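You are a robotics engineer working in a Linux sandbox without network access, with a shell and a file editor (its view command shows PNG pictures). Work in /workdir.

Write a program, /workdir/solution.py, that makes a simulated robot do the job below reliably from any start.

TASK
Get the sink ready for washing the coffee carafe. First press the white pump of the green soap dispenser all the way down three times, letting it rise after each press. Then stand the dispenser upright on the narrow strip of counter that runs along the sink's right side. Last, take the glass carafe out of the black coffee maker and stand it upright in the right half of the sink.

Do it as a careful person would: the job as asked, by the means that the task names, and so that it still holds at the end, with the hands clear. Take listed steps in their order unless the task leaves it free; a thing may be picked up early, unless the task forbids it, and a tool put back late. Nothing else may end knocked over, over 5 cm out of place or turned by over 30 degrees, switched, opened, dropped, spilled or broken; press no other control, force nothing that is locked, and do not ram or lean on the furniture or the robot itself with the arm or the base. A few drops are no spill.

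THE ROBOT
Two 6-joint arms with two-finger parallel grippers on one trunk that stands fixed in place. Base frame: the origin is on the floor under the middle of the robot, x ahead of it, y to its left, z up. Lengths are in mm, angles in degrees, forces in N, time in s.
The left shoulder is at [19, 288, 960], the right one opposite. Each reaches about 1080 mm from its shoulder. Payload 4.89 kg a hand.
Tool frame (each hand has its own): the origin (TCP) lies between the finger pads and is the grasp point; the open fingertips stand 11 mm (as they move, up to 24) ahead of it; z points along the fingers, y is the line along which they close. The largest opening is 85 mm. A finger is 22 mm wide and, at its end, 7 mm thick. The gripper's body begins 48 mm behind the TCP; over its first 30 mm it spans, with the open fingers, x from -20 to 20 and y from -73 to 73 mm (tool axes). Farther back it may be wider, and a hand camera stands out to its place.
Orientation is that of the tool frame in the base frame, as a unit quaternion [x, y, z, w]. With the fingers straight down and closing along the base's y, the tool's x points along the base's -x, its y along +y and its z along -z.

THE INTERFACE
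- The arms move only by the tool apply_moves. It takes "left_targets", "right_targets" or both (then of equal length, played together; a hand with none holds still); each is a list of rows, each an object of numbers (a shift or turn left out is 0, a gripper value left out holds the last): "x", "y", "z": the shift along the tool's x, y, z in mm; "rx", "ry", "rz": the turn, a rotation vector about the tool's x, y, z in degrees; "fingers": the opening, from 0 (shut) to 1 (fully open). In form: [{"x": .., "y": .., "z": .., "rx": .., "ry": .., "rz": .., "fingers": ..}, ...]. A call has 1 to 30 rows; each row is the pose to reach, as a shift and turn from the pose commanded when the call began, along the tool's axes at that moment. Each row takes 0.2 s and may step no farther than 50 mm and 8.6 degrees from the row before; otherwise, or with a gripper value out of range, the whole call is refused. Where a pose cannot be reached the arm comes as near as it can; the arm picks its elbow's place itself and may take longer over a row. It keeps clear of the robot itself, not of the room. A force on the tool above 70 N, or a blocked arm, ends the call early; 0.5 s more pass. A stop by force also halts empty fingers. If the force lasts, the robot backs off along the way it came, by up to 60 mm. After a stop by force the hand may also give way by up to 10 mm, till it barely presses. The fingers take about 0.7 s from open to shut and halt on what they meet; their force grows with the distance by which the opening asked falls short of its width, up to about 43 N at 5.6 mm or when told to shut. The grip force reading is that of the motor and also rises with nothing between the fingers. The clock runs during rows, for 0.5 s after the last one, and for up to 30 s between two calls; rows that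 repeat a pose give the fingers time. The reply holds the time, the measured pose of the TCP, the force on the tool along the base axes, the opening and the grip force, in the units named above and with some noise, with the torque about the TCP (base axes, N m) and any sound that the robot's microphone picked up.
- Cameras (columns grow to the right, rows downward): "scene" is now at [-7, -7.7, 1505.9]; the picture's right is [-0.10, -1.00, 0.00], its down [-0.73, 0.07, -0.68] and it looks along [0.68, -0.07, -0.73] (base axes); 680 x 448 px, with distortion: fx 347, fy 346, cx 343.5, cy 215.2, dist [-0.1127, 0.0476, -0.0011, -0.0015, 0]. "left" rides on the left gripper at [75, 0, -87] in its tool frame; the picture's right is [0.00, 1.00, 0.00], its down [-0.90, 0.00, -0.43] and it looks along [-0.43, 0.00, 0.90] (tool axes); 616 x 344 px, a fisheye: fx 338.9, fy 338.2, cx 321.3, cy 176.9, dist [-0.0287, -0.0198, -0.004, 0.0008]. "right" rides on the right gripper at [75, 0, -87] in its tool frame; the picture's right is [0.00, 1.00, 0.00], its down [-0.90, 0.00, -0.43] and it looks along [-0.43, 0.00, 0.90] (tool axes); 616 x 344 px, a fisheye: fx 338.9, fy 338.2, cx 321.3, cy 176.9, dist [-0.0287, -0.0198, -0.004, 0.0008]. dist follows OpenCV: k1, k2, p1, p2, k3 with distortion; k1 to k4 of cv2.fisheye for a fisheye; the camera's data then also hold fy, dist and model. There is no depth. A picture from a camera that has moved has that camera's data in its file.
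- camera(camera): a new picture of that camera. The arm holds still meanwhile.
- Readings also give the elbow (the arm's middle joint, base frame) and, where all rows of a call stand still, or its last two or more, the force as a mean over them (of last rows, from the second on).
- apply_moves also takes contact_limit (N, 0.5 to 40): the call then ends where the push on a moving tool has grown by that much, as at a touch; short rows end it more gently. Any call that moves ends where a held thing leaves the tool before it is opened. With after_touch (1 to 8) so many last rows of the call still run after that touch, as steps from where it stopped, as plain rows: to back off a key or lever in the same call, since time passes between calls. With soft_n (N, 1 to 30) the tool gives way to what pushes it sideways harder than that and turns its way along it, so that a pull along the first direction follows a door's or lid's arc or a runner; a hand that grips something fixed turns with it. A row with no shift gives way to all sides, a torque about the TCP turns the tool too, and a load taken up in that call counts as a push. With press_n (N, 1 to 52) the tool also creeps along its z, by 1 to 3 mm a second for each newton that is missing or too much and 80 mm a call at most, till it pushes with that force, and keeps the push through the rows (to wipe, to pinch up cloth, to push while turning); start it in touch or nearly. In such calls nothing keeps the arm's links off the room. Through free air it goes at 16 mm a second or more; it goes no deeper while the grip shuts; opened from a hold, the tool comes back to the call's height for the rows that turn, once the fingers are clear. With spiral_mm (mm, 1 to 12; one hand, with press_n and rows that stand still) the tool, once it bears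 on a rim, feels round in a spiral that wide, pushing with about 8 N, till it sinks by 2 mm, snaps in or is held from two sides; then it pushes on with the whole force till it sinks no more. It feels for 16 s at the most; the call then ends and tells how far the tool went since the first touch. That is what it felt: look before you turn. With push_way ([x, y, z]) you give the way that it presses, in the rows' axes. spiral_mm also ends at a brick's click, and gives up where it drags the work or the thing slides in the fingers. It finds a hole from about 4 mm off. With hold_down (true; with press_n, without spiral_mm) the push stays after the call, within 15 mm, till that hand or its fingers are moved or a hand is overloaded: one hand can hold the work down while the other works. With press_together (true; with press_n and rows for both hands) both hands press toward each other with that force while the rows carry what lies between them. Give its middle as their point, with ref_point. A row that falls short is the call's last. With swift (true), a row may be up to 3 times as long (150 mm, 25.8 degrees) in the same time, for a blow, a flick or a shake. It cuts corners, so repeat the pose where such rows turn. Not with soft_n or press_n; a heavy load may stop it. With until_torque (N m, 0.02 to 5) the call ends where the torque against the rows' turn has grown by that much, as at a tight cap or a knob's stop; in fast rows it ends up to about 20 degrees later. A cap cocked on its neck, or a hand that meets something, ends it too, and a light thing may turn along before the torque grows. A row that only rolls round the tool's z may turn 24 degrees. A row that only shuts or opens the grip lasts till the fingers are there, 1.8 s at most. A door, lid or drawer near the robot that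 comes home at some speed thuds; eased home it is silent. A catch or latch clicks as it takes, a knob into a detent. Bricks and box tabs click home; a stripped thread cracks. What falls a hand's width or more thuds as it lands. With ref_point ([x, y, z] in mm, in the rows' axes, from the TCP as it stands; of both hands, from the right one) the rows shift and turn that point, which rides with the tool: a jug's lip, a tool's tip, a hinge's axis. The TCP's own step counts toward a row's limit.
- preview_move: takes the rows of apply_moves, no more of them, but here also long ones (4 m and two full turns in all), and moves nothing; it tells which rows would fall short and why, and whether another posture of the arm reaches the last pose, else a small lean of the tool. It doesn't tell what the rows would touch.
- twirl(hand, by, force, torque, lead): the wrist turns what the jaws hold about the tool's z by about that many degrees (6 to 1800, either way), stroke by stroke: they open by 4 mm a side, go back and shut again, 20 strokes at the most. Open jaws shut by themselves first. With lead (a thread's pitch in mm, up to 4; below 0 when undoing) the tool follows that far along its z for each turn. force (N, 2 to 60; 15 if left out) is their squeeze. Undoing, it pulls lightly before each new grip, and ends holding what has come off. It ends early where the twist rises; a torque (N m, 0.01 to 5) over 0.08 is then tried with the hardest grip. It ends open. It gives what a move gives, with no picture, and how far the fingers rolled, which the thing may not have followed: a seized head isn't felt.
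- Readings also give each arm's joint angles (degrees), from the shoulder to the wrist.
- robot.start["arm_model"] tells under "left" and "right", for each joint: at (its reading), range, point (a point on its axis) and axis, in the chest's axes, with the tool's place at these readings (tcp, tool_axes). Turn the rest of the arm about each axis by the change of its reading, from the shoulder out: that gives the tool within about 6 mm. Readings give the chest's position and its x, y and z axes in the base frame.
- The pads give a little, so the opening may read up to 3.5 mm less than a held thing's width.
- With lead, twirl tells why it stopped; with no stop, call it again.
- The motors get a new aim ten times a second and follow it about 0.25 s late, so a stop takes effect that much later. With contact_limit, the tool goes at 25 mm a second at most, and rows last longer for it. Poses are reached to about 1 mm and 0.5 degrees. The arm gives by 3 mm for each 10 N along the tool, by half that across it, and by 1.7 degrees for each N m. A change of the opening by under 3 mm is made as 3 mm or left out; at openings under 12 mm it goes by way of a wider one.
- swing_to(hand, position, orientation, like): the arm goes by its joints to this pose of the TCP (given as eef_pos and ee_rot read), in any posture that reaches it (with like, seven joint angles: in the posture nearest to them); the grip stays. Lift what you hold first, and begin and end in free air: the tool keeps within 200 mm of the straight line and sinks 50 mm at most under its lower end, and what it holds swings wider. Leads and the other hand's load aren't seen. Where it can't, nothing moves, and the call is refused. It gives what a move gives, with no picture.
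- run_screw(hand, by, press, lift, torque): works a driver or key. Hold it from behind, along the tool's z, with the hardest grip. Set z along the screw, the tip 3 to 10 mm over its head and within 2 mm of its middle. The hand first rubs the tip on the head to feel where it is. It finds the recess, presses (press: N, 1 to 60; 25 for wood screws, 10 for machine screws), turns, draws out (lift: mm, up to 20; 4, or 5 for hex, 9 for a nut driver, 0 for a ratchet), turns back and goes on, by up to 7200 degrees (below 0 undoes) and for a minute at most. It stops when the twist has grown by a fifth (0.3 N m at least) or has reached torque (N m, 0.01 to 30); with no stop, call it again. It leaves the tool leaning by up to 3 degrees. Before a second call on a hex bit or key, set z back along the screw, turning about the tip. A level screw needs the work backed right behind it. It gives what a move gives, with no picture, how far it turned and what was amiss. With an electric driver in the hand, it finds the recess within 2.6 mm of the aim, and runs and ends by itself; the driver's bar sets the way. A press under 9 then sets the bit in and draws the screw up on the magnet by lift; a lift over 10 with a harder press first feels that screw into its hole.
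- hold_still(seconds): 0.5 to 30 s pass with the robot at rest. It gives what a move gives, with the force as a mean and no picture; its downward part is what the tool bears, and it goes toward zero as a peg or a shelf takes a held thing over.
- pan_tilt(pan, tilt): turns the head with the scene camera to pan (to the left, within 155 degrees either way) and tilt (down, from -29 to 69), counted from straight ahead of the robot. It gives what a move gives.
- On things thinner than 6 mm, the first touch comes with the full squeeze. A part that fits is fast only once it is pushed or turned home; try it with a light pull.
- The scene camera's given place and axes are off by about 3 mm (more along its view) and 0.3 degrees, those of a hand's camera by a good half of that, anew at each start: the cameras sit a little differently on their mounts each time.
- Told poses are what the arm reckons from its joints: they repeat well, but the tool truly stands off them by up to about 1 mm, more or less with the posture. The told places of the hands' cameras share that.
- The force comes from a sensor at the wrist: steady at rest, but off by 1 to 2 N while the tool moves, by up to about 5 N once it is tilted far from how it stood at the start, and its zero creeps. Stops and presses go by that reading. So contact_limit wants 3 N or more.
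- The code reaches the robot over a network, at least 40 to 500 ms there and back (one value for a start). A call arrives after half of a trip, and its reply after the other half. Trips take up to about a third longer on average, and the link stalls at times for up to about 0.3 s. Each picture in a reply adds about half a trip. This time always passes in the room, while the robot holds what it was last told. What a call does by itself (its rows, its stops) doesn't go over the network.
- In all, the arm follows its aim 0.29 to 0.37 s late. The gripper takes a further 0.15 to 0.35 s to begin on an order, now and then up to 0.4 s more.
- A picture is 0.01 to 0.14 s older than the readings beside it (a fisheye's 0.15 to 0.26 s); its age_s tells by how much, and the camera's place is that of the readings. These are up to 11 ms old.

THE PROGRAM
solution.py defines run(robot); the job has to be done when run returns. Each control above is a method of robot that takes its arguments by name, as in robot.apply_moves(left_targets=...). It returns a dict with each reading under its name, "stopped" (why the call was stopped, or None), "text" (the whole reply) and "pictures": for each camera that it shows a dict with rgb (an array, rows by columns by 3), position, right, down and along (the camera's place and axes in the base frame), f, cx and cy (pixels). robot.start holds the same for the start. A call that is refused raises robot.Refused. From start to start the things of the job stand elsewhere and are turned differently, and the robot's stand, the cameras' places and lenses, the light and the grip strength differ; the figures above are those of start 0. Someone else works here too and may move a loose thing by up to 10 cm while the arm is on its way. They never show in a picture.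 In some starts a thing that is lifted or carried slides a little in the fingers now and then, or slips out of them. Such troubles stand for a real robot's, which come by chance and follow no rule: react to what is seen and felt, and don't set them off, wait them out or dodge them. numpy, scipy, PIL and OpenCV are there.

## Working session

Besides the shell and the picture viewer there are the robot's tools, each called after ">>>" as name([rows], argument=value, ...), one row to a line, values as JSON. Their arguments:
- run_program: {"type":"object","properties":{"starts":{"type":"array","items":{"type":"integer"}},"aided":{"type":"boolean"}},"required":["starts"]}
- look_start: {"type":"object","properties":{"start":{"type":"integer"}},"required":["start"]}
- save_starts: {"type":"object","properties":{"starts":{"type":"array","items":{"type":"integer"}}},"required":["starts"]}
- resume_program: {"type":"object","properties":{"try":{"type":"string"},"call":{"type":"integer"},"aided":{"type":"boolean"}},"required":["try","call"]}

Start 0 reads:
t: 0.0
left_eef_pos: [447.0, 158.4, 1203.5]
left_ee_rot: [0.0, 1.0, 0.0, 0.0]
left_force: [0.0, 0.0, 0.0]
left_wrist_torque: [0.0, 0.0, 0.0]
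left_opening: 85.1
left_finger_force: 0.1
left_joint angles: [17.4, -5.3, 0.0, 86.2, 80.8, 90.0, 17.4]
left_elbow: [20.0, 425.0, 1382.9]
right_eef_pos: [410.1, -238.0, 1249.5]
right_ee_rot: [0.0, 1.0, 0.001, -0.001]
right_force: [0.0, 0.0, 0.0]
right_wrist_torque: [0.0, 0.0, 0.0]
right_opening: 85.1
right_finger_force: 0.1
right_joint angles: [7.5, -13.9, 0.0, 86.2, 72.3, 89.9, 7.6]
right_elbow: [-42.1, -426.0, 1372.1]
chest position: [-0.1, -0.1, 959.8]
chest axes: [[1.0, 0.0002, 0.0], [-0.0002, 1.0, 0.0], [0.0, 0.0, 1.0]]
head pan, tilt: [-5.6, 47.3]
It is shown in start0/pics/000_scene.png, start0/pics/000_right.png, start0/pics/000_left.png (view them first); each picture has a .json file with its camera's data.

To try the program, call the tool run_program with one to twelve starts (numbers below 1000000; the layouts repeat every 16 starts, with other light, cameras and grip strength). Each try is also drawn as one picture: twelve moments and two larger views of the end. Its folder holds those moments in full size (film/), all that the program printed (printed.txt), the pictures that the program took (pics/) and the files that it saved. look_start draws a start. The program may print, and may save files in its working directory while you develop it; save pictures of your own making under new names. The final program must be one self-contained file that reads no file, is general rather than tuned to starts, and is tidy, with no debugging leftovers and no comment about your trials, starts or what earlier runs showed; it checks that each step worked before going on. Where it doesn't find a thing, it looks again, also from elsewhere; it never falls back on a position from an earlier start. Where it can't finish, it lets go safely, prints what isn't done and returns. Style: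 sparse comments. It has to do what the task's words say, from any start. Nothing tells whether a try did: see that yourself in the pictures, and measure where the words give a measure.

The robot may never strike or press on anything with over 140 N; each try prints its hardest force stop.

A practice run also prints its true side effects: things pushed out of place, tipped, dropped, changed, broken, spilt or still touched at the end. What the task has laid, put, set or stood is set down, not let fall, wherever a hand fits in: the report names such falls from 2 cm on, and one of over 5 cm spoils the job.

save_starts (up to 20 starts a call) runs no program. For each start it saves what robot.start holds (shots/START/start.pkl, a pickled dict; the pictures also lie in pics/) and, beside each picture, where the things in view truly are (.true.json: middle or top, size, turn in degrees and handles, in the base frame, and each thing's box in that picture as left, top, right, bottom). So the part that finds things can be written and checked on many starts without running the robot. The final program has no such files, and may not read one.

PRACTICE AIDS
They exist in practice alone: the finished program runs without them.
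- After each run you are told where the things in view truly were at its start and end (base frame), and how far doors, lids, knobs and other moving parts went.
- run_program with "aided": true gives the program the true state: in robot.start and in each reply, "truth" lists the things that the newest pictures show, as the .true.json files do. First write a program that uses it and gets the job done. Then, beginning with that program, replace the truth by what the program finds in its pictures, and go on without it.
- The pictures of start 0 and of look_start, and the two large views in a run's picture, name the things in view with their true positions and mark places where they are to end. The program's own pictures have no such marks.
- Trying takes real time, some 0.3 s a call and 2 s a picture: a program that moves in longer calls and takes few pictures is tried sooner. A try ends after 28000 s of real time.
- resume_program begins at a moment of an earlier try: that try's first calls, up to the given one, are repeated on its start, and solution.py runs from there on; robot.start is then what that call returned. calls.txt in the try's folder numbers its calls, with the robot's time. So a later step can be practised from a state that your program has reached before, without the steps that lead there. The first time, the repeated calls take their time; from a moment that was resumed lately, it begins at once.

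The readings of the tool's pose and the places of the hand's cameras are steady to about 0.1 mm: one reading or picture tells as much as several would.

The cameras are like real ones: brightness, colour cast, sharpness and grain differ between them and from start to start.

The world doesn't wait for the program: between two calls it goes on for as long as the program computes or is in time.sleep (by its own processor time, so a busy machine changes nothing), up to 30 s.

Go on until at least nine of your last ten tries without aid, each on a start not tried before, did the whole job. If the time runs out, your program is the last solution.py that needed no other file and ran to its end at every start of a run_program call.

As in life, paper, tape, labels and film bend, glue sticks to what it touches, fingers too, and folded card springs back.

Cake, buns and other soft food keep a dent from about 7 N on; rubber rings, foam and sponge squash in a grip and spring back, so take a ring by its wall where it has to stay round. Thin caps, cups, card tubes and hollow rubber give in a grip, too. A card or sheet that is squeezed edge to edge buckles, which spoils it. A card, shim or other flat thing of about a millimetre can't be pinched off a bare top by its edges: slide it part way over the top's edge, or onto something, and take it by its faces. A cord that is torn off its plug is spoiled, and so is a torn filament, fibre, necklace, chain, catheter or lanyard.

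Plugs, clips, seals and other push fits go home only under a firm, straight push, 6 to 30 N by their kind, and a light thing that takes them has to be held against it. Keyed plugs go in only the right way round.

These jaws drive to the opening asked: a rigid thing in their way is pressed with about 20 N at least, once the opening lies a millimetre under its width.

```bash
cd /workdir; ls -laR . | head -50; cat start0/pics/*.json; nproc; free -g; python3 -c "import cv2, scipy, numpy; print(cv2.__version__, scipy.__version__, numpy.__version__)"; pip list 2>/dev/null
```

```text
.:
total 16
drwxr-xr-x  4 agent agent 4096 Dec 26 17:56 .
drwxr-xr-x 22 root  root  4096 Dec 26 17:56 ..
drwxr-xr-x  2 agent agent 4096 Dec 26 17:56 pics
drwxr-xr-x  3 agent agent 4096 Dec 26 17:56 start0

./pics:
total 8
drwxr-xr-x 2 agent agent 4096 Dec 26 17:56 .
drwxr-xr-x 4 agent agent 4096 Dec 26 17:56 ..

./start0:
total 12
drwxr-xr-x 3 agent agent 4096 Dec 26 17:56 .
drwxr-xr-x 4 agent agent 4096 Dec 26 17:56 ..
drwxr-xr-x 2 agent agent 4096 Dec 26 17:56 pics

./start0/pics:
total 1076
drwxr-xr-x 2 agent agent   4096 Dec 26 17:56 .
drwxr-xr-x 3 agent agent   4096 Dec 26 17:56 ..
-rw-r--r-- 1 agent agent    267 Jan  1  1970 000_left.json
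-rw-r--r-- 1 agent agent 325847 Jan  1  1970 000_left.png
-rw-r--r-- 1 agent agent    271 Jan  1  1970 000_right.json
-rw-r--r-- 1 agent agent 273373 Jan  1  1970 000_right.png
-rw-r--r-- 1 agent agent    275 Jan  1  1970 000_scene.json
-rw-r--r-- 1 agent agent 478811 Jan  1  1970 000_scene.png
{"position": [372.6, 159.5, 1291.1], "right": [-0.0002, 1.0, 0.0006], "down": [0.9034, 0.0, 0.4289], "along": [0.4289, 0.0007, -0.9034], "f": 338.9, "cx": 321.3, "cy": 176.9, "fy": 338.2, "dist": [-0.0287, -0.0198, -0.004, 0.0008], "model": "fisheye", "age_s": 0.185}{"position": [333.9, -237.6, 1336.8], "right": [0.0011, 1.0, 0.0028], "down": [0.9036, -0.0022, 0.4283], "along": [0.4283, 0.0021, -0.9036], "f": 338.9, "cx": 321.3, "cy": 176.9, "fy": 338.2, "dist": [-0.0287, -0.0198, -0.004, 0.0008], "model": "fisheye", "age_s": 0.183}{"position": [-7.0, -7.7, 1505.9], "right": [-0.0968, -0.9953, 0.0], "down": [-0.7311, 0.0711, -0.6785], "along": [0.6753, -0.0657, -0.7346], "f": 347.0, "cx": 343.5, "cy": 215.2, "fy": 346.0, "dist": [-0.1127, 0.0476, -0.0011, -0.0015, 0], "model": "radial", "age_s": 0.084}2
               total        used        free      shared  buff/cache   available
Mem:               3           0           3           0           0           3
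Swap:              0           0           0
4.12.0 1.16.1 2.3.5
```

View /workdir/start0/pics/000_scene.png

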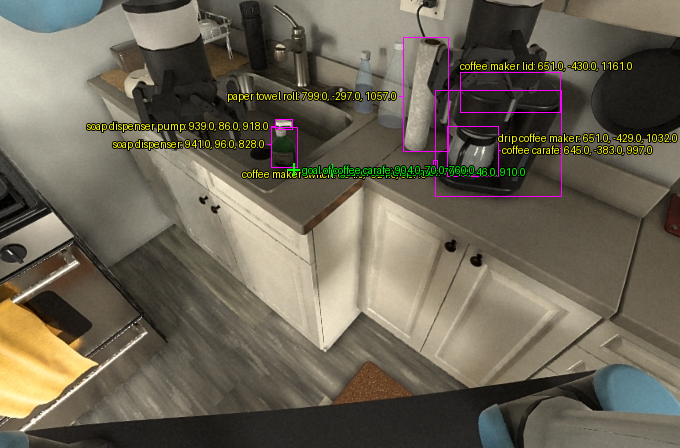

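View /workdir/start0/pics/000_right.png

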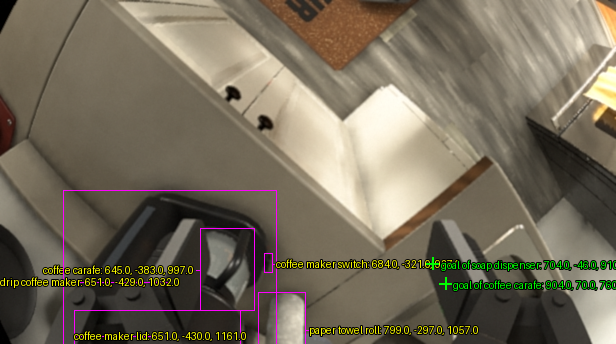

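View /workdir/start0/pics/000_left.png

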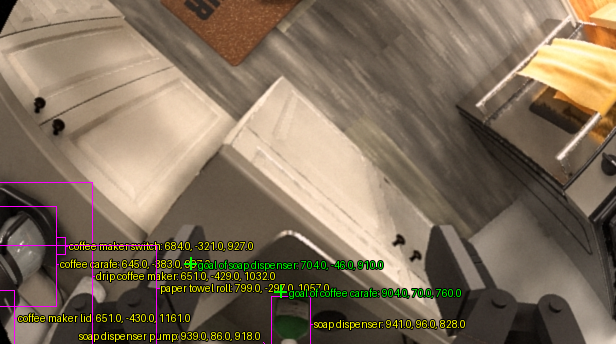

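>>> save_starts(starts=[0,1,2,3,4,5,6,7,8,9,10,11,12,13,14,15])

```text
shots/0: start.pkl, pics/000_scene.true.json, pics/000_right.true.json, pics/000_left.true.json
shots/1: start.pkl, pics/000_scene.true.json, pics/000_right.true.json, pics/000_left.true.json
shots/2: start.pkl, pics/000_scene.true.json, pics/000_right.true.json, pics/000_left.true.json
shots/3: start.pkl, pics/000_scene.true.json, pics/000_right.true.json, pics/000_left.true.json
shots/4: start.pkl, pics/000_scene.true.json, pics/000_right.true.json, pics/000_left.true.json
shots/5: start.pkl, pics/000_scene.true.json, pics/000_right.true.json, pics/000_left.true.json
shots/6: start.pkl, pics/000_scene.true.json, pics/000_right.true.json, pics/000_left.true.json
shots/7: start.pkl, pics/000_scene.true.json, pics/000_right.true.json, pics/000_left.true.json
shots/8: start.pkl, pics/000_scene.true.json, pics/000_right.true.json, pics/000_left.true.json
shots/9: start.pkl, pics/000_scene.true.json, pics/000_right.true.json, pics/000_left.true.json
shots/10: start.pkl, pics/000_scene.true.json, pics/000_right.true.json, pics/000_left.true.json
shots/11: start.pkl, pics/000_scene.true.json, pics/000_right.true.json, pics/000_left.true.json
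shots/12: start.pkl, pics/000_scene.true.json, pics/000_right.true.json, pics/000_left.true.json
shots/13: start.pkl, pics/000_scene.true.json, pics/000_right.true.json, pics/000_left.true.json
shots/14: start.pkl, pics/000_scene.true.json, pics/000_right.true.json, pics/000_left.true.json
shots/15: start.pkl, pics/000_scene.true.json, pics/000_right.true.json, pics/000_left.true.json
```

>>> look_start(start=1)

```text
t: 0.0
left_eef_pos: [369.4, 118.5, 1246.2]
left_ee_rot: [0.0, 1.0, 0.0, 0.001]
left_force: [0.0, 0.0, 0.0]
left_wrist_torque: [0.0, 0.0, 0.0]
left_opening: 85.2
left_finger_force: 0.1
left_joint angles: [26.2, -9.0, 0.0, 82.9, 74.0, 90.0, 26.2]
left_elbow: [-2.8, 442.8, 1379.9]
right_eef_pos: [436.0, -187.0, 1223.1]
right_ee_rot: [0.0, 1.0, 0.0, 0.0]
right_force: [0.0, 0.0, 0.0]
right_wrist_torque: [0.0, 0.0, 0.0]
right_opening: 85.2
right_finger_force: 0.1
right_joint angles: [14.2, -8.3, 0.0, 85.8, 77.5, 90.0, 14.2]
right_elbow: [-1.0, -428.0, 1381.0]
chest position: [0.1, 0.1, 960.2]
chest axes: [[1.0, 0.0002, 0.0], [-0.0002, 1.0, 0.0], [0.0, 0.0, 1.0]]
head pan, tilt: [-7.3, 31.1]
pictures: runs/002_start1/pics/000_scene.png, runs/002_start1/pics/000_right.png, runs/002_start1/pics/000_left.png
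```

```bash
cd /workdir; cat shots/0/pics/000_scene.true.json; echo; python3 -c "
import pickle
s=pickle.load(open('shots/0/start.pkl','rb'))
for k,v in s.items():
    if k=='pictures':
        for c,p in v.items():
            print(c,{a:(b if a!='rgb' else b.shape) for a,b in p.items()})
    else: print(k,repr(v))
"
```

```text
{"time_s": 0.0, "things": [{"name": "soap dispenser pump", "centre": [939.0, 86.0, 918.0], "handles": [[941.0, 96.0, 925.0]], "moves": "slides", "axis": [0.0, 0.0, -1.0], "now": -0.0, "shut_open": [0.0, 13.0], "box": [275, 119, 292, 129]}, {"name": "soap dispenser", "centre": [941.0, 96.0, 828.0], "size": [78.0, 50.0, 137.0], "yaw": 78.0, "tilt": 0, "foot_top_z": [760.0, 897.0], "box": [271, 127, 297, 167]}, {"name": "sink counter", "top": [704.0, -46.0, 910.0], "size": [110.0, 320.0], "yaw": -135.0}, {"name": "coffee carafe", "centre": [645.0, -383.0, 997.0], "size": [155.0, 108.0, 111.0], "yaw": 138.0, "tilt": 0, "foot_top_z": [942.0, 1053.0], "handles": [[594.0, -337.0, 1004.0]], "box": [447, 126, 498, 176]}, {"name": "kitchen sink", "top": [904.0, 70.0, 760.0], "size": [180.0, 300.0], "yaw": -135.0}, {"name": "coffee maker lid", "centre": [651.0, -430.0, 1161.0], "handles": [[683.0, -323.0, 1159.0]], "moves": "turns", "axis": [0.96, -0.29, 0.0], "pivot": [620.0, -530.0, 1160.0], "now": -0.0, "shut_open": [0.0, 58.0], "box": [460, 72, 560, 112]}, {"name": "drip coffee maker", "centre": [651.0, -429.0, 1032.0], "size": [150.0, 218.0, 243.0], "yaw": 163.0, "tilt": 0, "foot_top_z": [910.0, 1153.0], "box": [435, 90, 561, 196]}, {"name": "coffee maker switch", "centre": [684.0, -321.0, 927.0], "handles": [[685.0, -318.0, 927.0]], "moves": "turns", "axis": [0.96, -0.29, 0.0], "pivot": [682.0, -326.0, 928.0], "now": -0.0, "shut_open": [0.0, 14.0],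 "box": [433, 160, 437, 171]}, {"name": "paper towel roll", "centre": [799.0, -297.0, 1057.0], "size": [62.0, 62.0, 295.0], "yaw": -135.0, "tilt": 0, "foot_top_z": [910.0, 1205.0], "box": [403, 37, 448, 151]}]}
stopped None
text 't: 0.0\nleft_eef_pos: [447.0, 158.4, 1203.5]\nleft_ee_rot: [0.0, 1.0, 0.0, 0.0]\nleft_force: [0.0, 0.0, 0.0]\nleft_wrist_torque: [0.0, 0.0, 0.0]\nleft_opening: 85.1\nleft_finger_force: 0.1\nleft_joint angles: [17.4, -5.3, 0.0, 86.2, 80.8, 90.0, 17.4]\nleft_elbow: [20.0, 425.0, 1382.9]\nright_eef_pos: [410.1, -238.0, 1249.5]\nright_ee_rot: [0.0, 1.0, 0.001, -0.001]\nright_force: [0.0, 0.0, 0.0]\nright_wrist_torque: [0.0, 0.0, 0.0]\nright_opening: 85.1\nright_finger_force: 0.1\nright_joint angles: [7.5, -13.9, 0.0, 86.2, 72.3, 89.9, 7.6]\nright_elbow: [-42.1, -426.0, 1372.1]\nchest position: [-0.1, -0.1, 959.8]\nchest axes: [[1.0, 0.0002, 0.0], [-0.0002, 1.0, 0.0], [0.0, 0.0, 1.0]]\nhead pan, tilt: [-5.6, 47.3]'
t 0.0
left_eef_pos [447.0, 158.4, 1203.5]
left_ee_rot [0.0, 1.0, 0.0, 0.0]
left_force [0.0, 0.0, 0.0]
left_wrist_torque [0.0, 0.0, 0.0]
left_opening 85.1
left_finger_force 0.1
left_joint angles [17.4, -5.3, 0.0, 86.2, 80.8, 90.0, 17.4]
left_elbow [20.0, 425.0, 1382.9]
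right_eef_pos [410.1, -238.0, 1249.5]
right_ee_rot [0.0, 1.0, 0.001, -0.001]
right_force [0.0, 0.0, 0.0]
right_wrist_torque [0.0, 0.0, 0.0]
right_opening 85.1
right_finger_force 0.1
right_joint angles [7.5, -13.9, 0.0, 86.2, 72.3, 89.9, 7.6]
right_elbow [-42.1, -426.0, 1372.1]
chest position [-0.1, -0.1, 959.8]
chest axes [[1.0, 0.0002, 0.0], [-0.0002, 1.0, 0.0], [0.0, 0.0, 1.0]]
head pan, tilt [-5.6, 47.3]
scene {'position': array([  -7. ,   -7.7, 1505.9]), 'right': array([-0.0968, -0.9953,  0.    ]), 'down': array([-0.7311,  0.0711, -0.6785]), 'along': array([ 0.6753, -0.0657, -0.7346]), 'f': 347.0, 'cx': 343.5, 'cy': 215.2, 'fy': 346.0, 'dist': array([-0.1127,  0.0476, -0.0011, -0.0015,  0.    ]), 'model': 'radial', 'age_s': 0.084, 'rgb': (448, 680, 3)}
right {'position': array([ 333.9, -237.6, 1336.8]), 'right': array([0.0011, 1.    , 0.0028]), 'down': array([ 0.9036, -0.0022,  0.4283]), 'along': array([ 0.4283,  0.0021, -0.9036]), 'f': 338.9, 'cx': 321.3, 'cy': 176.9, 'fy': 338.2, 'dist': array([-0.0287, -0.0198, -0.004 ,  0.0008]), 'model': 'fisheye', 'age_s': 0.183, 'rgb': (344, 616, 3)}
left {'position': array([ 372.6,  159.5, 1291.1]), 'right': array([-2.e-04,  1.e+00,  6.e-04]), 'down': array([0.9034, 0.    , 0.4289]), 'along': array([ 4.289e-01,  7.000e-04, -9.034e-01]), 'f': 338.9, 'cx': 321.3, 'cy': 176.9, 'fy': 338.2, 'dist': array([-0.0287, -0.0198, -0.004 ,  0.0008]), 'model': 'fisheye', 'age_s': 0.185, 'rgb': (344, 616, 3)}
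arm_model {'left': {'at': [17.37, -5.31, 0.0, 86.16, 80.82, 89.99, 17.39], 'range': [[-170.0, 170.0], [-95.0, 112.0], [0.0, 0.0], [2.0, 164.0], [-66.0, 273.0], [-170.0, 170.0], [-175.0, 175.0]], 'point': [[60.0, 420.0, 0.0], [18.8, 288.3, 0.0], [18.8, 288.3, 0.0], [20.4, 425.1, 423.2], [389.7, 309.5, 485.5], [351.8, 188.3, 485.5], [447.2, 158.5, 385.5]], 'axis': [[0.0, 0.0, -1.0], [0.2985, 0.9544, 0.0], [0.0, 0.0, 0.0], [0.2985, 0.9544, 0.0], [-0.2985, -0.9544, 0.0], [0.9544, -0.2985, -0.0004], [0.0004, 0.0, 1.0]], 'slides': [False, False, False, False, False, False, False], 'tcp': [447.2, 158.5, 243.4], 'tool_axes': [[-1.0, -0.0004, 0.0004], [-0.0004, 1.0, 0.0], [-0.0004, 0.0, -1.0]]}, 'right': {'at': [7.52, -13.94, 0.0, 86.24, 72.26, 89.87, 7.55], 'range': [[-170.0, 170.0], [-95.0, 112.0], [0.0, 0.0], [2.0, 164.0], [-66.0, 273.0], [-170.0, 170.0], [-175.0, 175.0]], 'point': [[60.0, -420.0, 0.0], [41.9, -283.2, 0.0], [41.9, -283.2, 0.0], [-42.4, -426.5, 412.5], [327.8, -377.6, 531.7], [311.2, -251.7, 531.7], [410.2, -238.4, 431.6]], 'axis': [[0.0, 0.0, 1.0], [-0.1309, 0.9914, 0.0], [0.0, 0.0, 0.0], [-0.1309, 0.9914, 0.0], [0.1309, -0.9914, 0.0], [-0.9914, -0.1309, 0.0007], [-0.0009, 0.0022, -1.0]], 'slides': [False, False, False, False, False, False, False], 'tcp': [410.1, -238.1, 289.6], 'tool_axes': [[-1.0, 0.0006, 0.001], [0.0006, 1.0, 0.0022], [-0.0009, 0.0022, -1.0]]}}
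```

View /workdir/runs/002_start1/pics/000_scene.png

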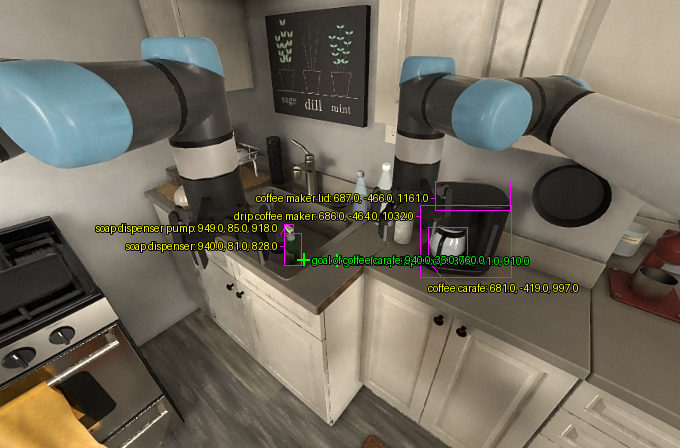

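```bash
cd /workdir; cat > tab.py <<'E'
import json,pickle,sys
for s in range(16):
    T={}
    for c in ['scene','left','right']:
        for t in json.load(open(f'shots/{s}/pics/000_{c}.true.json'))['things']:
            T.setdefault(t['name'],t)
    st=pickle.load(open(f'shots/{s}/start.pkl','rb'))
    print('==',s,st['left_eef_pos'],st['right_eef_pos'],st['head pan, tilt'],st['chest position'],st['pictures']['scene']['position'],st['pictures']['scene']['f'])
    for n in sorted(T):
        t=T[n]
        print('   ',n,t.get('centre',t.get('top')),t.get('size',''),t.get('yaw',''),t.get('handles',''),t.get('foot_top_z',''))
E
python3 tab.py
```

```text
== 0 [447.0, 158.4, 1203.5] [410.1, -238.0, 1249.5] [-5.6, 47.3] [-0.1, -0.1, 959.8] [  -7.    -7.7 1505.9] 347.0
    coffee carafe [645.0, -383.0, 997.0] [155.0, 108.0, 111.0] 138.0 [[594.0, -337.0, 1004.0]] [942.0, 1053.0]
    coffee maker lid [651.0, -430.0, 1161.0]   [[683.0, -323.0, 1159.0]] 
    coffee maker switch [684.0, -321.0, 927.0]   [[685.0, -318.0, 927.0]] 
    drip coffee maker [651.0, -429.0, 1032.0] [150.0, 218.0, 243.0] 163.0  [910.0, 1153.0]
    kitchen sink [904.0, 70.0, 760.0] [180.0, 300.0] -135.0  
    paper towel roll [799.0, -297.0, 1057.0] [62.0, 62.0, 295.0] -135.0  [910.0, 1205.0]
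    sink counter [704.0, -46.0, 910.0] [110.0, 320.0] -135.0  
    soap dispenser [941.0, 96.0, 828.0] [78.0, 50.0, 137.0] 78.0  [760.0, 897.0]
    soap dispenser pump [939.0, 86.0, 918.0]   [[941.0, 96.0, 925.0]] 
== 1 [369.4, 118.5, 1246.2] [436.0, -187.0, 1223.1] [-7.3, 31.1] [0.1, 0.1, 960.2] [   3.2  -11.4 1529.9] 288.6
    coffee carafe [681.0, -419.0, 997.0] [155.0, 108.0, 111.0] 138.0 [[630.0, -373.0, 1004.0]] [942.0, 1053.0]
    coffee maker lid [687.0, -466.0, 1161.0]   [[718.0, -359.0, 1159.0]] 
    coffee maker switch [719.0, -356.0, 927.0]   [[720.0, -353.0, 927.0]] 
    drip coffee maker [686.0, -464.0, 1032.0] [150.0, 218.0, 243.0] 163.0  [910.0, 1153.0]
    kitchen sink [940.0, 35.0, 760.0] [180.0, 300.0] -135.0  
    sink counter [739.0, -81.0, 910.0] [110.0, 320.0] -135.0  
    soap dispenser [940.0, 81.0, 828.0] [78.0, 50.0, 137.0] -152.0  [760.0, 897.0]
    soap dispenser pump [949.0, 85.0, 918.0]   [[940.0, 81.0, 925.0]] 
== 2 [384.1, 509.3, 1237.3] [386.1, 35.6, 1256.8] [20.2, 36.6] [0.1, 0.0, 960.0] [  -4.2   30.  1521.4] 375.2
    coffee carafe [727.0, 185.0, 997.0] [155.0, 108.0, 111.0] -177.0 [[659.0, 181.0, 1004.0]] [942.0, 1053.0]
    coffee maker lid [765.0, 156.0, 1161.0]   [[712.0, 254.0, 1159.0]] 
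    kitchen sink [590.0, 689.0, 760.0] [180.0, 300.0] -90.0  
    sink counter [530.0, 465.0, 910.0] [110.0, 320.0] -90.0  
    soap dispenser [582.0, 716.0, 828.0] [78.0, 50.0, 137.0] -126.0  [760.0, 897.0]
    soap dispenser pump [588.0, 724.0, 918.0]   [[582.0, 716.0, 925.0]] 
== 3 [373.6, 484.4, 1175.3] [388.3, 7.0, 1222.6] [38.2, 35.8] [0.0, -0.0, 959.9] [ -17.1   54.3 1522.7] 389.5
    coffee carafe [777.0, 185.0, 997.0] [155.0, 108.0, 111.0] -177.0 [[709.0, 181.0, 1004.0]] [942.0, 1053.0]
    kitchen sink [640.0, 689.0, 760.0] [180.0, 300.0] -90.0  
    sink counter [580.0, 465.0, 910.0] [110.0, 320.0] -90.0  
    soap dispenser [683.0, 736.0, 828.0] [78.0, 50.0, 137.0] 172.0  [760.0, 897.0]
    soap dispenser pump [693.0, 734.0, 918.0]   [[683.0, 736.0, 925.0]] 
== 4 [520.9, 207.5, 1171.3] [428.0, -203.6, 1246.1] [-2.8, 31.5] [-0.0, 0.2, 960.0] [   3.6   -4.4 1529.3] 385.0
    coffee carafe [681.0, -419.0, 997.0] [155.0, 108.0, 111.0] 138.0 [[630.0, -373.0, 1004.0]] [942.0, 1053.0]
    coffee maker lid [687.0, -466.0, 1161.0]   [[718.0, -359.0, 1159.0]] 
    drip coffee maker [686.0, -464.0, 1032.0] [150.0, 218.0, 243.0] 163.0  [910.0, 1153.0]
    sink counter [739.0, -81.0, 910.0] [110.0, 320.0] -135.0  
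    soap dispenser [915.0, 67.0, 828.0] [78.0, 50.0, 137.0] -168.0  [760.0, 897.0]
    soap dispenser pump [925.0, 69.0, 918.0]   [[915.0, 67.0, 925.0]] 
== 5 [424.1, 475.3, 1245.9] [387.2, 22.9, 1210.3] [20.3, 36.1] [-0.0, 0.1, 960.0] [  -4.    30.4 1522.2] 332.6
    coffee carafe [827.0, 135.0, 997.0] [155.0, 108.0, 111.0] -177.0 [[759.0, 131.0, 1004.0]] [942.0, 1053.0]
    kitchen sink [690.0, 639.0, 760.0] [180.0, 300.0] -90.0  
    sink counter [630.0, 415.0, 910.0] [110.0, 320.0] -90.0  
    soap dispenser [563.0, 704.0, 828.0] [78.0, 50.0, 137.0] -39.0  [760.0, 897.0]
    soap dispenser pump [556.0, 710.0, 918.0]   [[563.0, 704.0, 925.0]] 
== 6 [331.8, 497.0, 1246.0] [387.0, 27.4, 1185.4] [23.0, 47.4] [-0.0, 0.1, 959.9] [ -12.9   30.9 1505.7] 297.6
    coffee carafe [727.0, 135.0, 997.0] [155.0, 108.0, 111.0] -177.0 [[659.0, 131.0, 1004.0]] [942.0, 1053.0]
    coffee maker lid [765.0, 106.0, 1161.0]   [[712.0, 204.0, 1159.0]] 
    drip coffee maker [763.0, 107.0, 1032.0] [150.0, 218.0, 243.0] -152.0  [910.0, 1153.0]
    kitchen sink [590.0, 639.0, 760.0] [180.0, 300.0] -90.0  
    sink counter [530.0, 415.0, 910.0] [110.0, 320.0] -90.0  
    soap dispenser [642.0, 620.0, 828.0] [78.0, 50.0, 137.0] -58.0  [760.0, 897.0]
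    soap dispenser pump [637.0, 628.0, 918.0]   [[642.0, 620.0, 925.0]] 
== 7 [485.4, 613.0, 1236.8] [381.5, 69.7, 1175.5] [19.0, 42.9] [-0.1, 0.1, 960.0] [  -7.6   27.  1512. ] 335.5
    coffee carafe [777.0, 185.0, 997.0] [155.0, 108.0, 111.0] -177.0 [[709.0, 181.0, 1004.0]] [942.0, 1053.0]
    coffee maker lid [815.0, 156.0, 1161.0]   [[762.0, 254.0, 1159.0]] 
    kitchen sink [640.0, 689.0, 760.0] [180.0, 300.0] -90.0  
    lid [880.0, 585.0, 1096.0] [28.0, 28.0, 16.0] -80.0  [1088.0, 1104.0]
    sink counter [580.0, 465.0, 910.0] [110.0, 320.0] -90.0  
    soap dispenser [757.0, 750.0, 828.0] [78.0, 50.0, 137.0] 145.0  [760.0, 897.0]
    soap dispenser pump [765.0, 744.0, 918.0]   [[757.0, 750.0, 925.0]] 
== 8 [320.2, 460.2, 1173.0] [386.7, 33.6, 1224.8] [30.8, 40.7] [-0.1, 0.1, 960.0] [ -13.4   43.3 1515.3] 322.2
    coffee carafe [727.0, 185.0, 997.0] [155.0, 108.0, 111.0] -177.0 [[659.0, 181.0, 1004.0]] [942.0, 1053.0]
    coffee maker lid [765.0, 156.0, 1161.0]   [[712.0, 254.0, 1159.0]] 
    sink counter [530.0, 465.0, 910.0] [110.0, 320.0] -90.0  
    soap dispenser [684.0, 665.0, 828.0] [78.0, 50.0, 137.0] -86.0  [760.0, 897.0]
    soap dispenser pump [683.0, 675.0, 918.0]   [[684.0, 665.0, 925.0]] 
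== 9 [407.4, 519.8, 1203.9] [387.7, 23.0, 1252.9] [20.9, 29.9] [0.0, -0.1, 960.0] [-1.5000e+00  3.2300e+01  1.5318e+03] 372.4
    coffee carafe [777.0, 185.0, 997.0] [155.0, 108.0, 111.0] -177.0 [[709.0, 182.0, 1004.0]] [942.0, 1053.0]
    sink counter [580.0, 465.0, 910.0] [110.0, 320.0] -90.0  
    soap dispenser [587.0, 651.0, 828.0] [78.0, 50.0, 137.0] -56.0  [760.0, 897.0]
    soap dispenser pump [581.0, 659.0, 918.0]   [[587.0, 651.0, 925.0]] 
== 10 [441.1, 494.4, 1168.2] [474.2, -0.3, 1172.0] [16.8, 39.6] [-0.0, 0.1, 960.1] [  -4.4   24.6 1516.9] 304.3
    coffee carafe [777.0, 185.0, 997.0] [155.0, 108.0, 111.0] -177.0 [[709.0, 182.0, 1004.0]] [942.0, 1053.0]
    coffee maker lid [815.0, 156.0, 1161.0]   [[762.0, 254.0, 1159.0]] 
    drip coffee maker [813.0, 157.0, 1032.0] [150.0, 218.0, 243.0] -152.0  [910.0, 1153.0]
    kitchen sink [640.0, 689.0, 760.0] [180.0, 300.0] -90.0  
    lid [875.0, 472.0, 1153.0] [30.0, 30.0, 16.0] -75.0  [1145.0, 1161.0]
    paper towel roll [825.0, 355.0, 1057.0] [62.0, 62.0, 295.0] -90.0  [910.0, 1205.0]
    sink counter [580.0, 465.0, 910.0] [110.0, 320.0] -90.0  
    soap dispenser [572.0, 681.0, 828.0] [78.0, 50.0, 137.0] 11.0  [760.0, 897.0]
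    soap dispenser pump [562.0, 679.0, 918.0]   [[572.0, 681.0, 925.0]] 
== 11 [381.9, 70.0, 1221.3] [501.2, -330.5, 1205.5] [-18.3, 42.4] [-0.1, 0.1, 960.0] [  -6.9  -26.2 1512.9] 356.0
    coffee carafe [716.0, -454.0, 997.0] [155.0, 108.0, 111.0] 138.0 [[665.0, -408.0, 1004.0]] [942.0, 1053.0]
    coffee maker lid [722.0, -501.0, 1161.0]   [[754.0, -394.0, 1159.0]] 
    coffee maker switch [754.0, -392.0, 927.0]   [[755.0, -388.0, 927.0]] 
    drip coffee maker [721.0, -499.0, 1032.0] [150.0, 218.0, 243.0] 163.0  [910.0, 1153.0]
    drip coffee maker cord [904.0, -433.0, 1055.0]    
    kitchen sink [975.0, -1.0, 760.0] [180.0, 300.0] -135.0  
    paper towel roll [870.0, -368.0, 1057.0] [62.0, 62.0, 295.0] -135.0  [910.0, 1205.0]
    sink counter [774.0, -117.0, 910.0] [110.0, 320.0] -135.0  
    small skillet [632.0, -753.0, 1229.0] [180.0, 254.0, 29.0] -135.0  [1102.0, 1357.0]
    soap dispenser [964.0, -22.0, 828.0] [78.0, 50.0, 137.0] 145.0  [760.0, 897.0]
    soap dispenser pump [972.0, -28.0, 918.0]   [[964.0, -22.0, 925.0]] 
== 12 [451.2, 146.3, 1228.0] [423.0, -214.8, 1266.1] [-10.4, 27.1] [0.1, -0.0, 960.1] [   4.   -16.5 1536.3] 289.1
    coffee carafe [716.0, -454.0, 997.0] [155.0, 108.0, 111.0] 138.0 [[665.0, -408.0, 1004.0]] [942.0, 1053.0]
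    coffee maker lid [722.0, -501.0, 1161.0]   [[754.0, -394.0, 1159.0]] 
    kitchen sink [975.0, -1.0, 760.0] [180.0, 300.0] -135.0  
    sink counter [774.0, -117.0, 910.0] [110.0, 320.0] -135.0  
    soap dispenser [895.0, 71.0, 828.0] [78.0, 50.0, 137.0] 66.0  [760.0, 897.0]
    soap dispenser pump [891.0, 62.0, 918.0]   [[895.0, 71.0, 925.0]] 
== 13 [370.1, 117.0, 1244.4] [416.2, -228.4, 1230.5] [-2.6, 46.5] [-0.2, -0.0, 960.0] [  -6.    -3.7 1506.9] 366.0
    coffee carafe [645.0, -383.0, 997.0] [155.0, 108.0, 111.0] 138.0 [[594.0, -337.0, 1004.0]] [942.0, 1053.0]
    coffee maker lid [651.0, -430.0, 1161.0]   [[683.0, -323.0, 1159.0]] 
    coffee maker switch [684.0, -321.0, 927.0]   [[685.0, -318.0, 927.0]] 
    drip coffee maker [651.0, -429.0, 1032.0] [150.0, 218.0, 243.0] 163.0  [910.0, 1153.0]
    kitchen sink [904.0, 70.0, 760.0] [180.0, 300.0] -135.0  
    paper towel roll [799.0, -297.0, 1057.0] [62.0, 62.0, 295.0] -135.0  [910.0, 1205.0]
    sink counter [704.0, -46.0, 910.0] [110.0, 320.0] -135.0  
    soap dispenser [957.0, 4.0, 828.0] [78.0, 50.0, 137.0] -176.0  [760.0, 897.0]
    soap dispenser pump [967.0, 5.0, 918.0]   [[957.0, 4.0, 925.0]] 
== 14 [359.7, 620.7, 1258.8] [442.8, -169.1, 1219.7] [-15.3, 43.4] [0.0, 0.0, 960.0] [  -6.4  -21.8 1511.3] 325.2
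    coffee carafe [716.0, -383.0, 997.0] [155.0, 108.0, 111.0] 138.0 [[665.0, -337.0, 1004.0]] [942.0, 1053.0]
    coffee maker lid [722.0, -430.0, 1161.0]   [[754.0, -323.0, 1159.0]] 
    drip coffee maker [722.0, -429.0, 1032.0] [150.0, 218.0, 243.0] 163.0  [910.0, 1153.0]
    sink counter [774.0, -46.0, 910.0] [110.0, 320.0] -135.0  
    soap dispenser [1022.0, 139.0, 828.0] [78.0, 50.0, 137.0] -29.0  [760.0, 897.0]
    soap dispenser pump [1013.0, 144.0, 918.0]   [[1022.0, 139.0, 925.0]] 
== 15 [535.6, 165.6, 1179.5] [498.3, -257.1, 1222.8] [-14.4, 42.8] [-0.1, -0.0, 960.1] [  -5.6  -20.7 1512.2] 391.9
    coffee carafe [681.0, -489.0, 997.0] [155.0, 108.0, 111.0] 138.0 [[630.0, -443.0, 1004.0]] [942.0, 1053.0]
    coffee maker lid [687.0, -536.0, 1161.0]   [[718.0, -429.0, 1159.0]] 
    coffee maker switch [719.0, -427.0, 927.0]   [[720.0, -424.0, 927.0]] 
    drip coffee maker [686.0, -535.0, 1032.0] [150.0, 218.0, 243.0] 163.0  [910.0, 1153.0]
    kitchen sink [940.0, -36.0, 760.0] [180.0, 300.0] -135.0  
    paper towel roll [834.0, -403.0, 1057.0] [62.0, 62.0, 295.0] -135.0  [910.0, 1205.0]
    sink counter [739.0, -152.0, 910.0] [110.0, 320.0] -135.0  
    soap dispenser [931.0, 93.0, 828.0] [78.0, 50.0, 137.0] 97.0  [760.0, 897.0]
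    soap dispenser pump [932.0, 83.0, 918.0]   [[931.0, 93.0, 925.0]] 
```

```bash
cd /workdir; python3 -c "
import pickle,cv2,numpy as np
ims=[]
for s in range(16):
    st=pickle.load(open(f'shots/{s}/start.pkl','rb'))
    ims.append(st['pictures']['scene']['rgb'][:,:,::-1])
for k in range(4):
    a=ims[4*k:4*k+4]
    cv2.imwrite(f'pics/sc{k}.png',np.vstack([np.hstack(a[:2]),np.hstack(a[2:])]))
"
```

```text
(no output)
```

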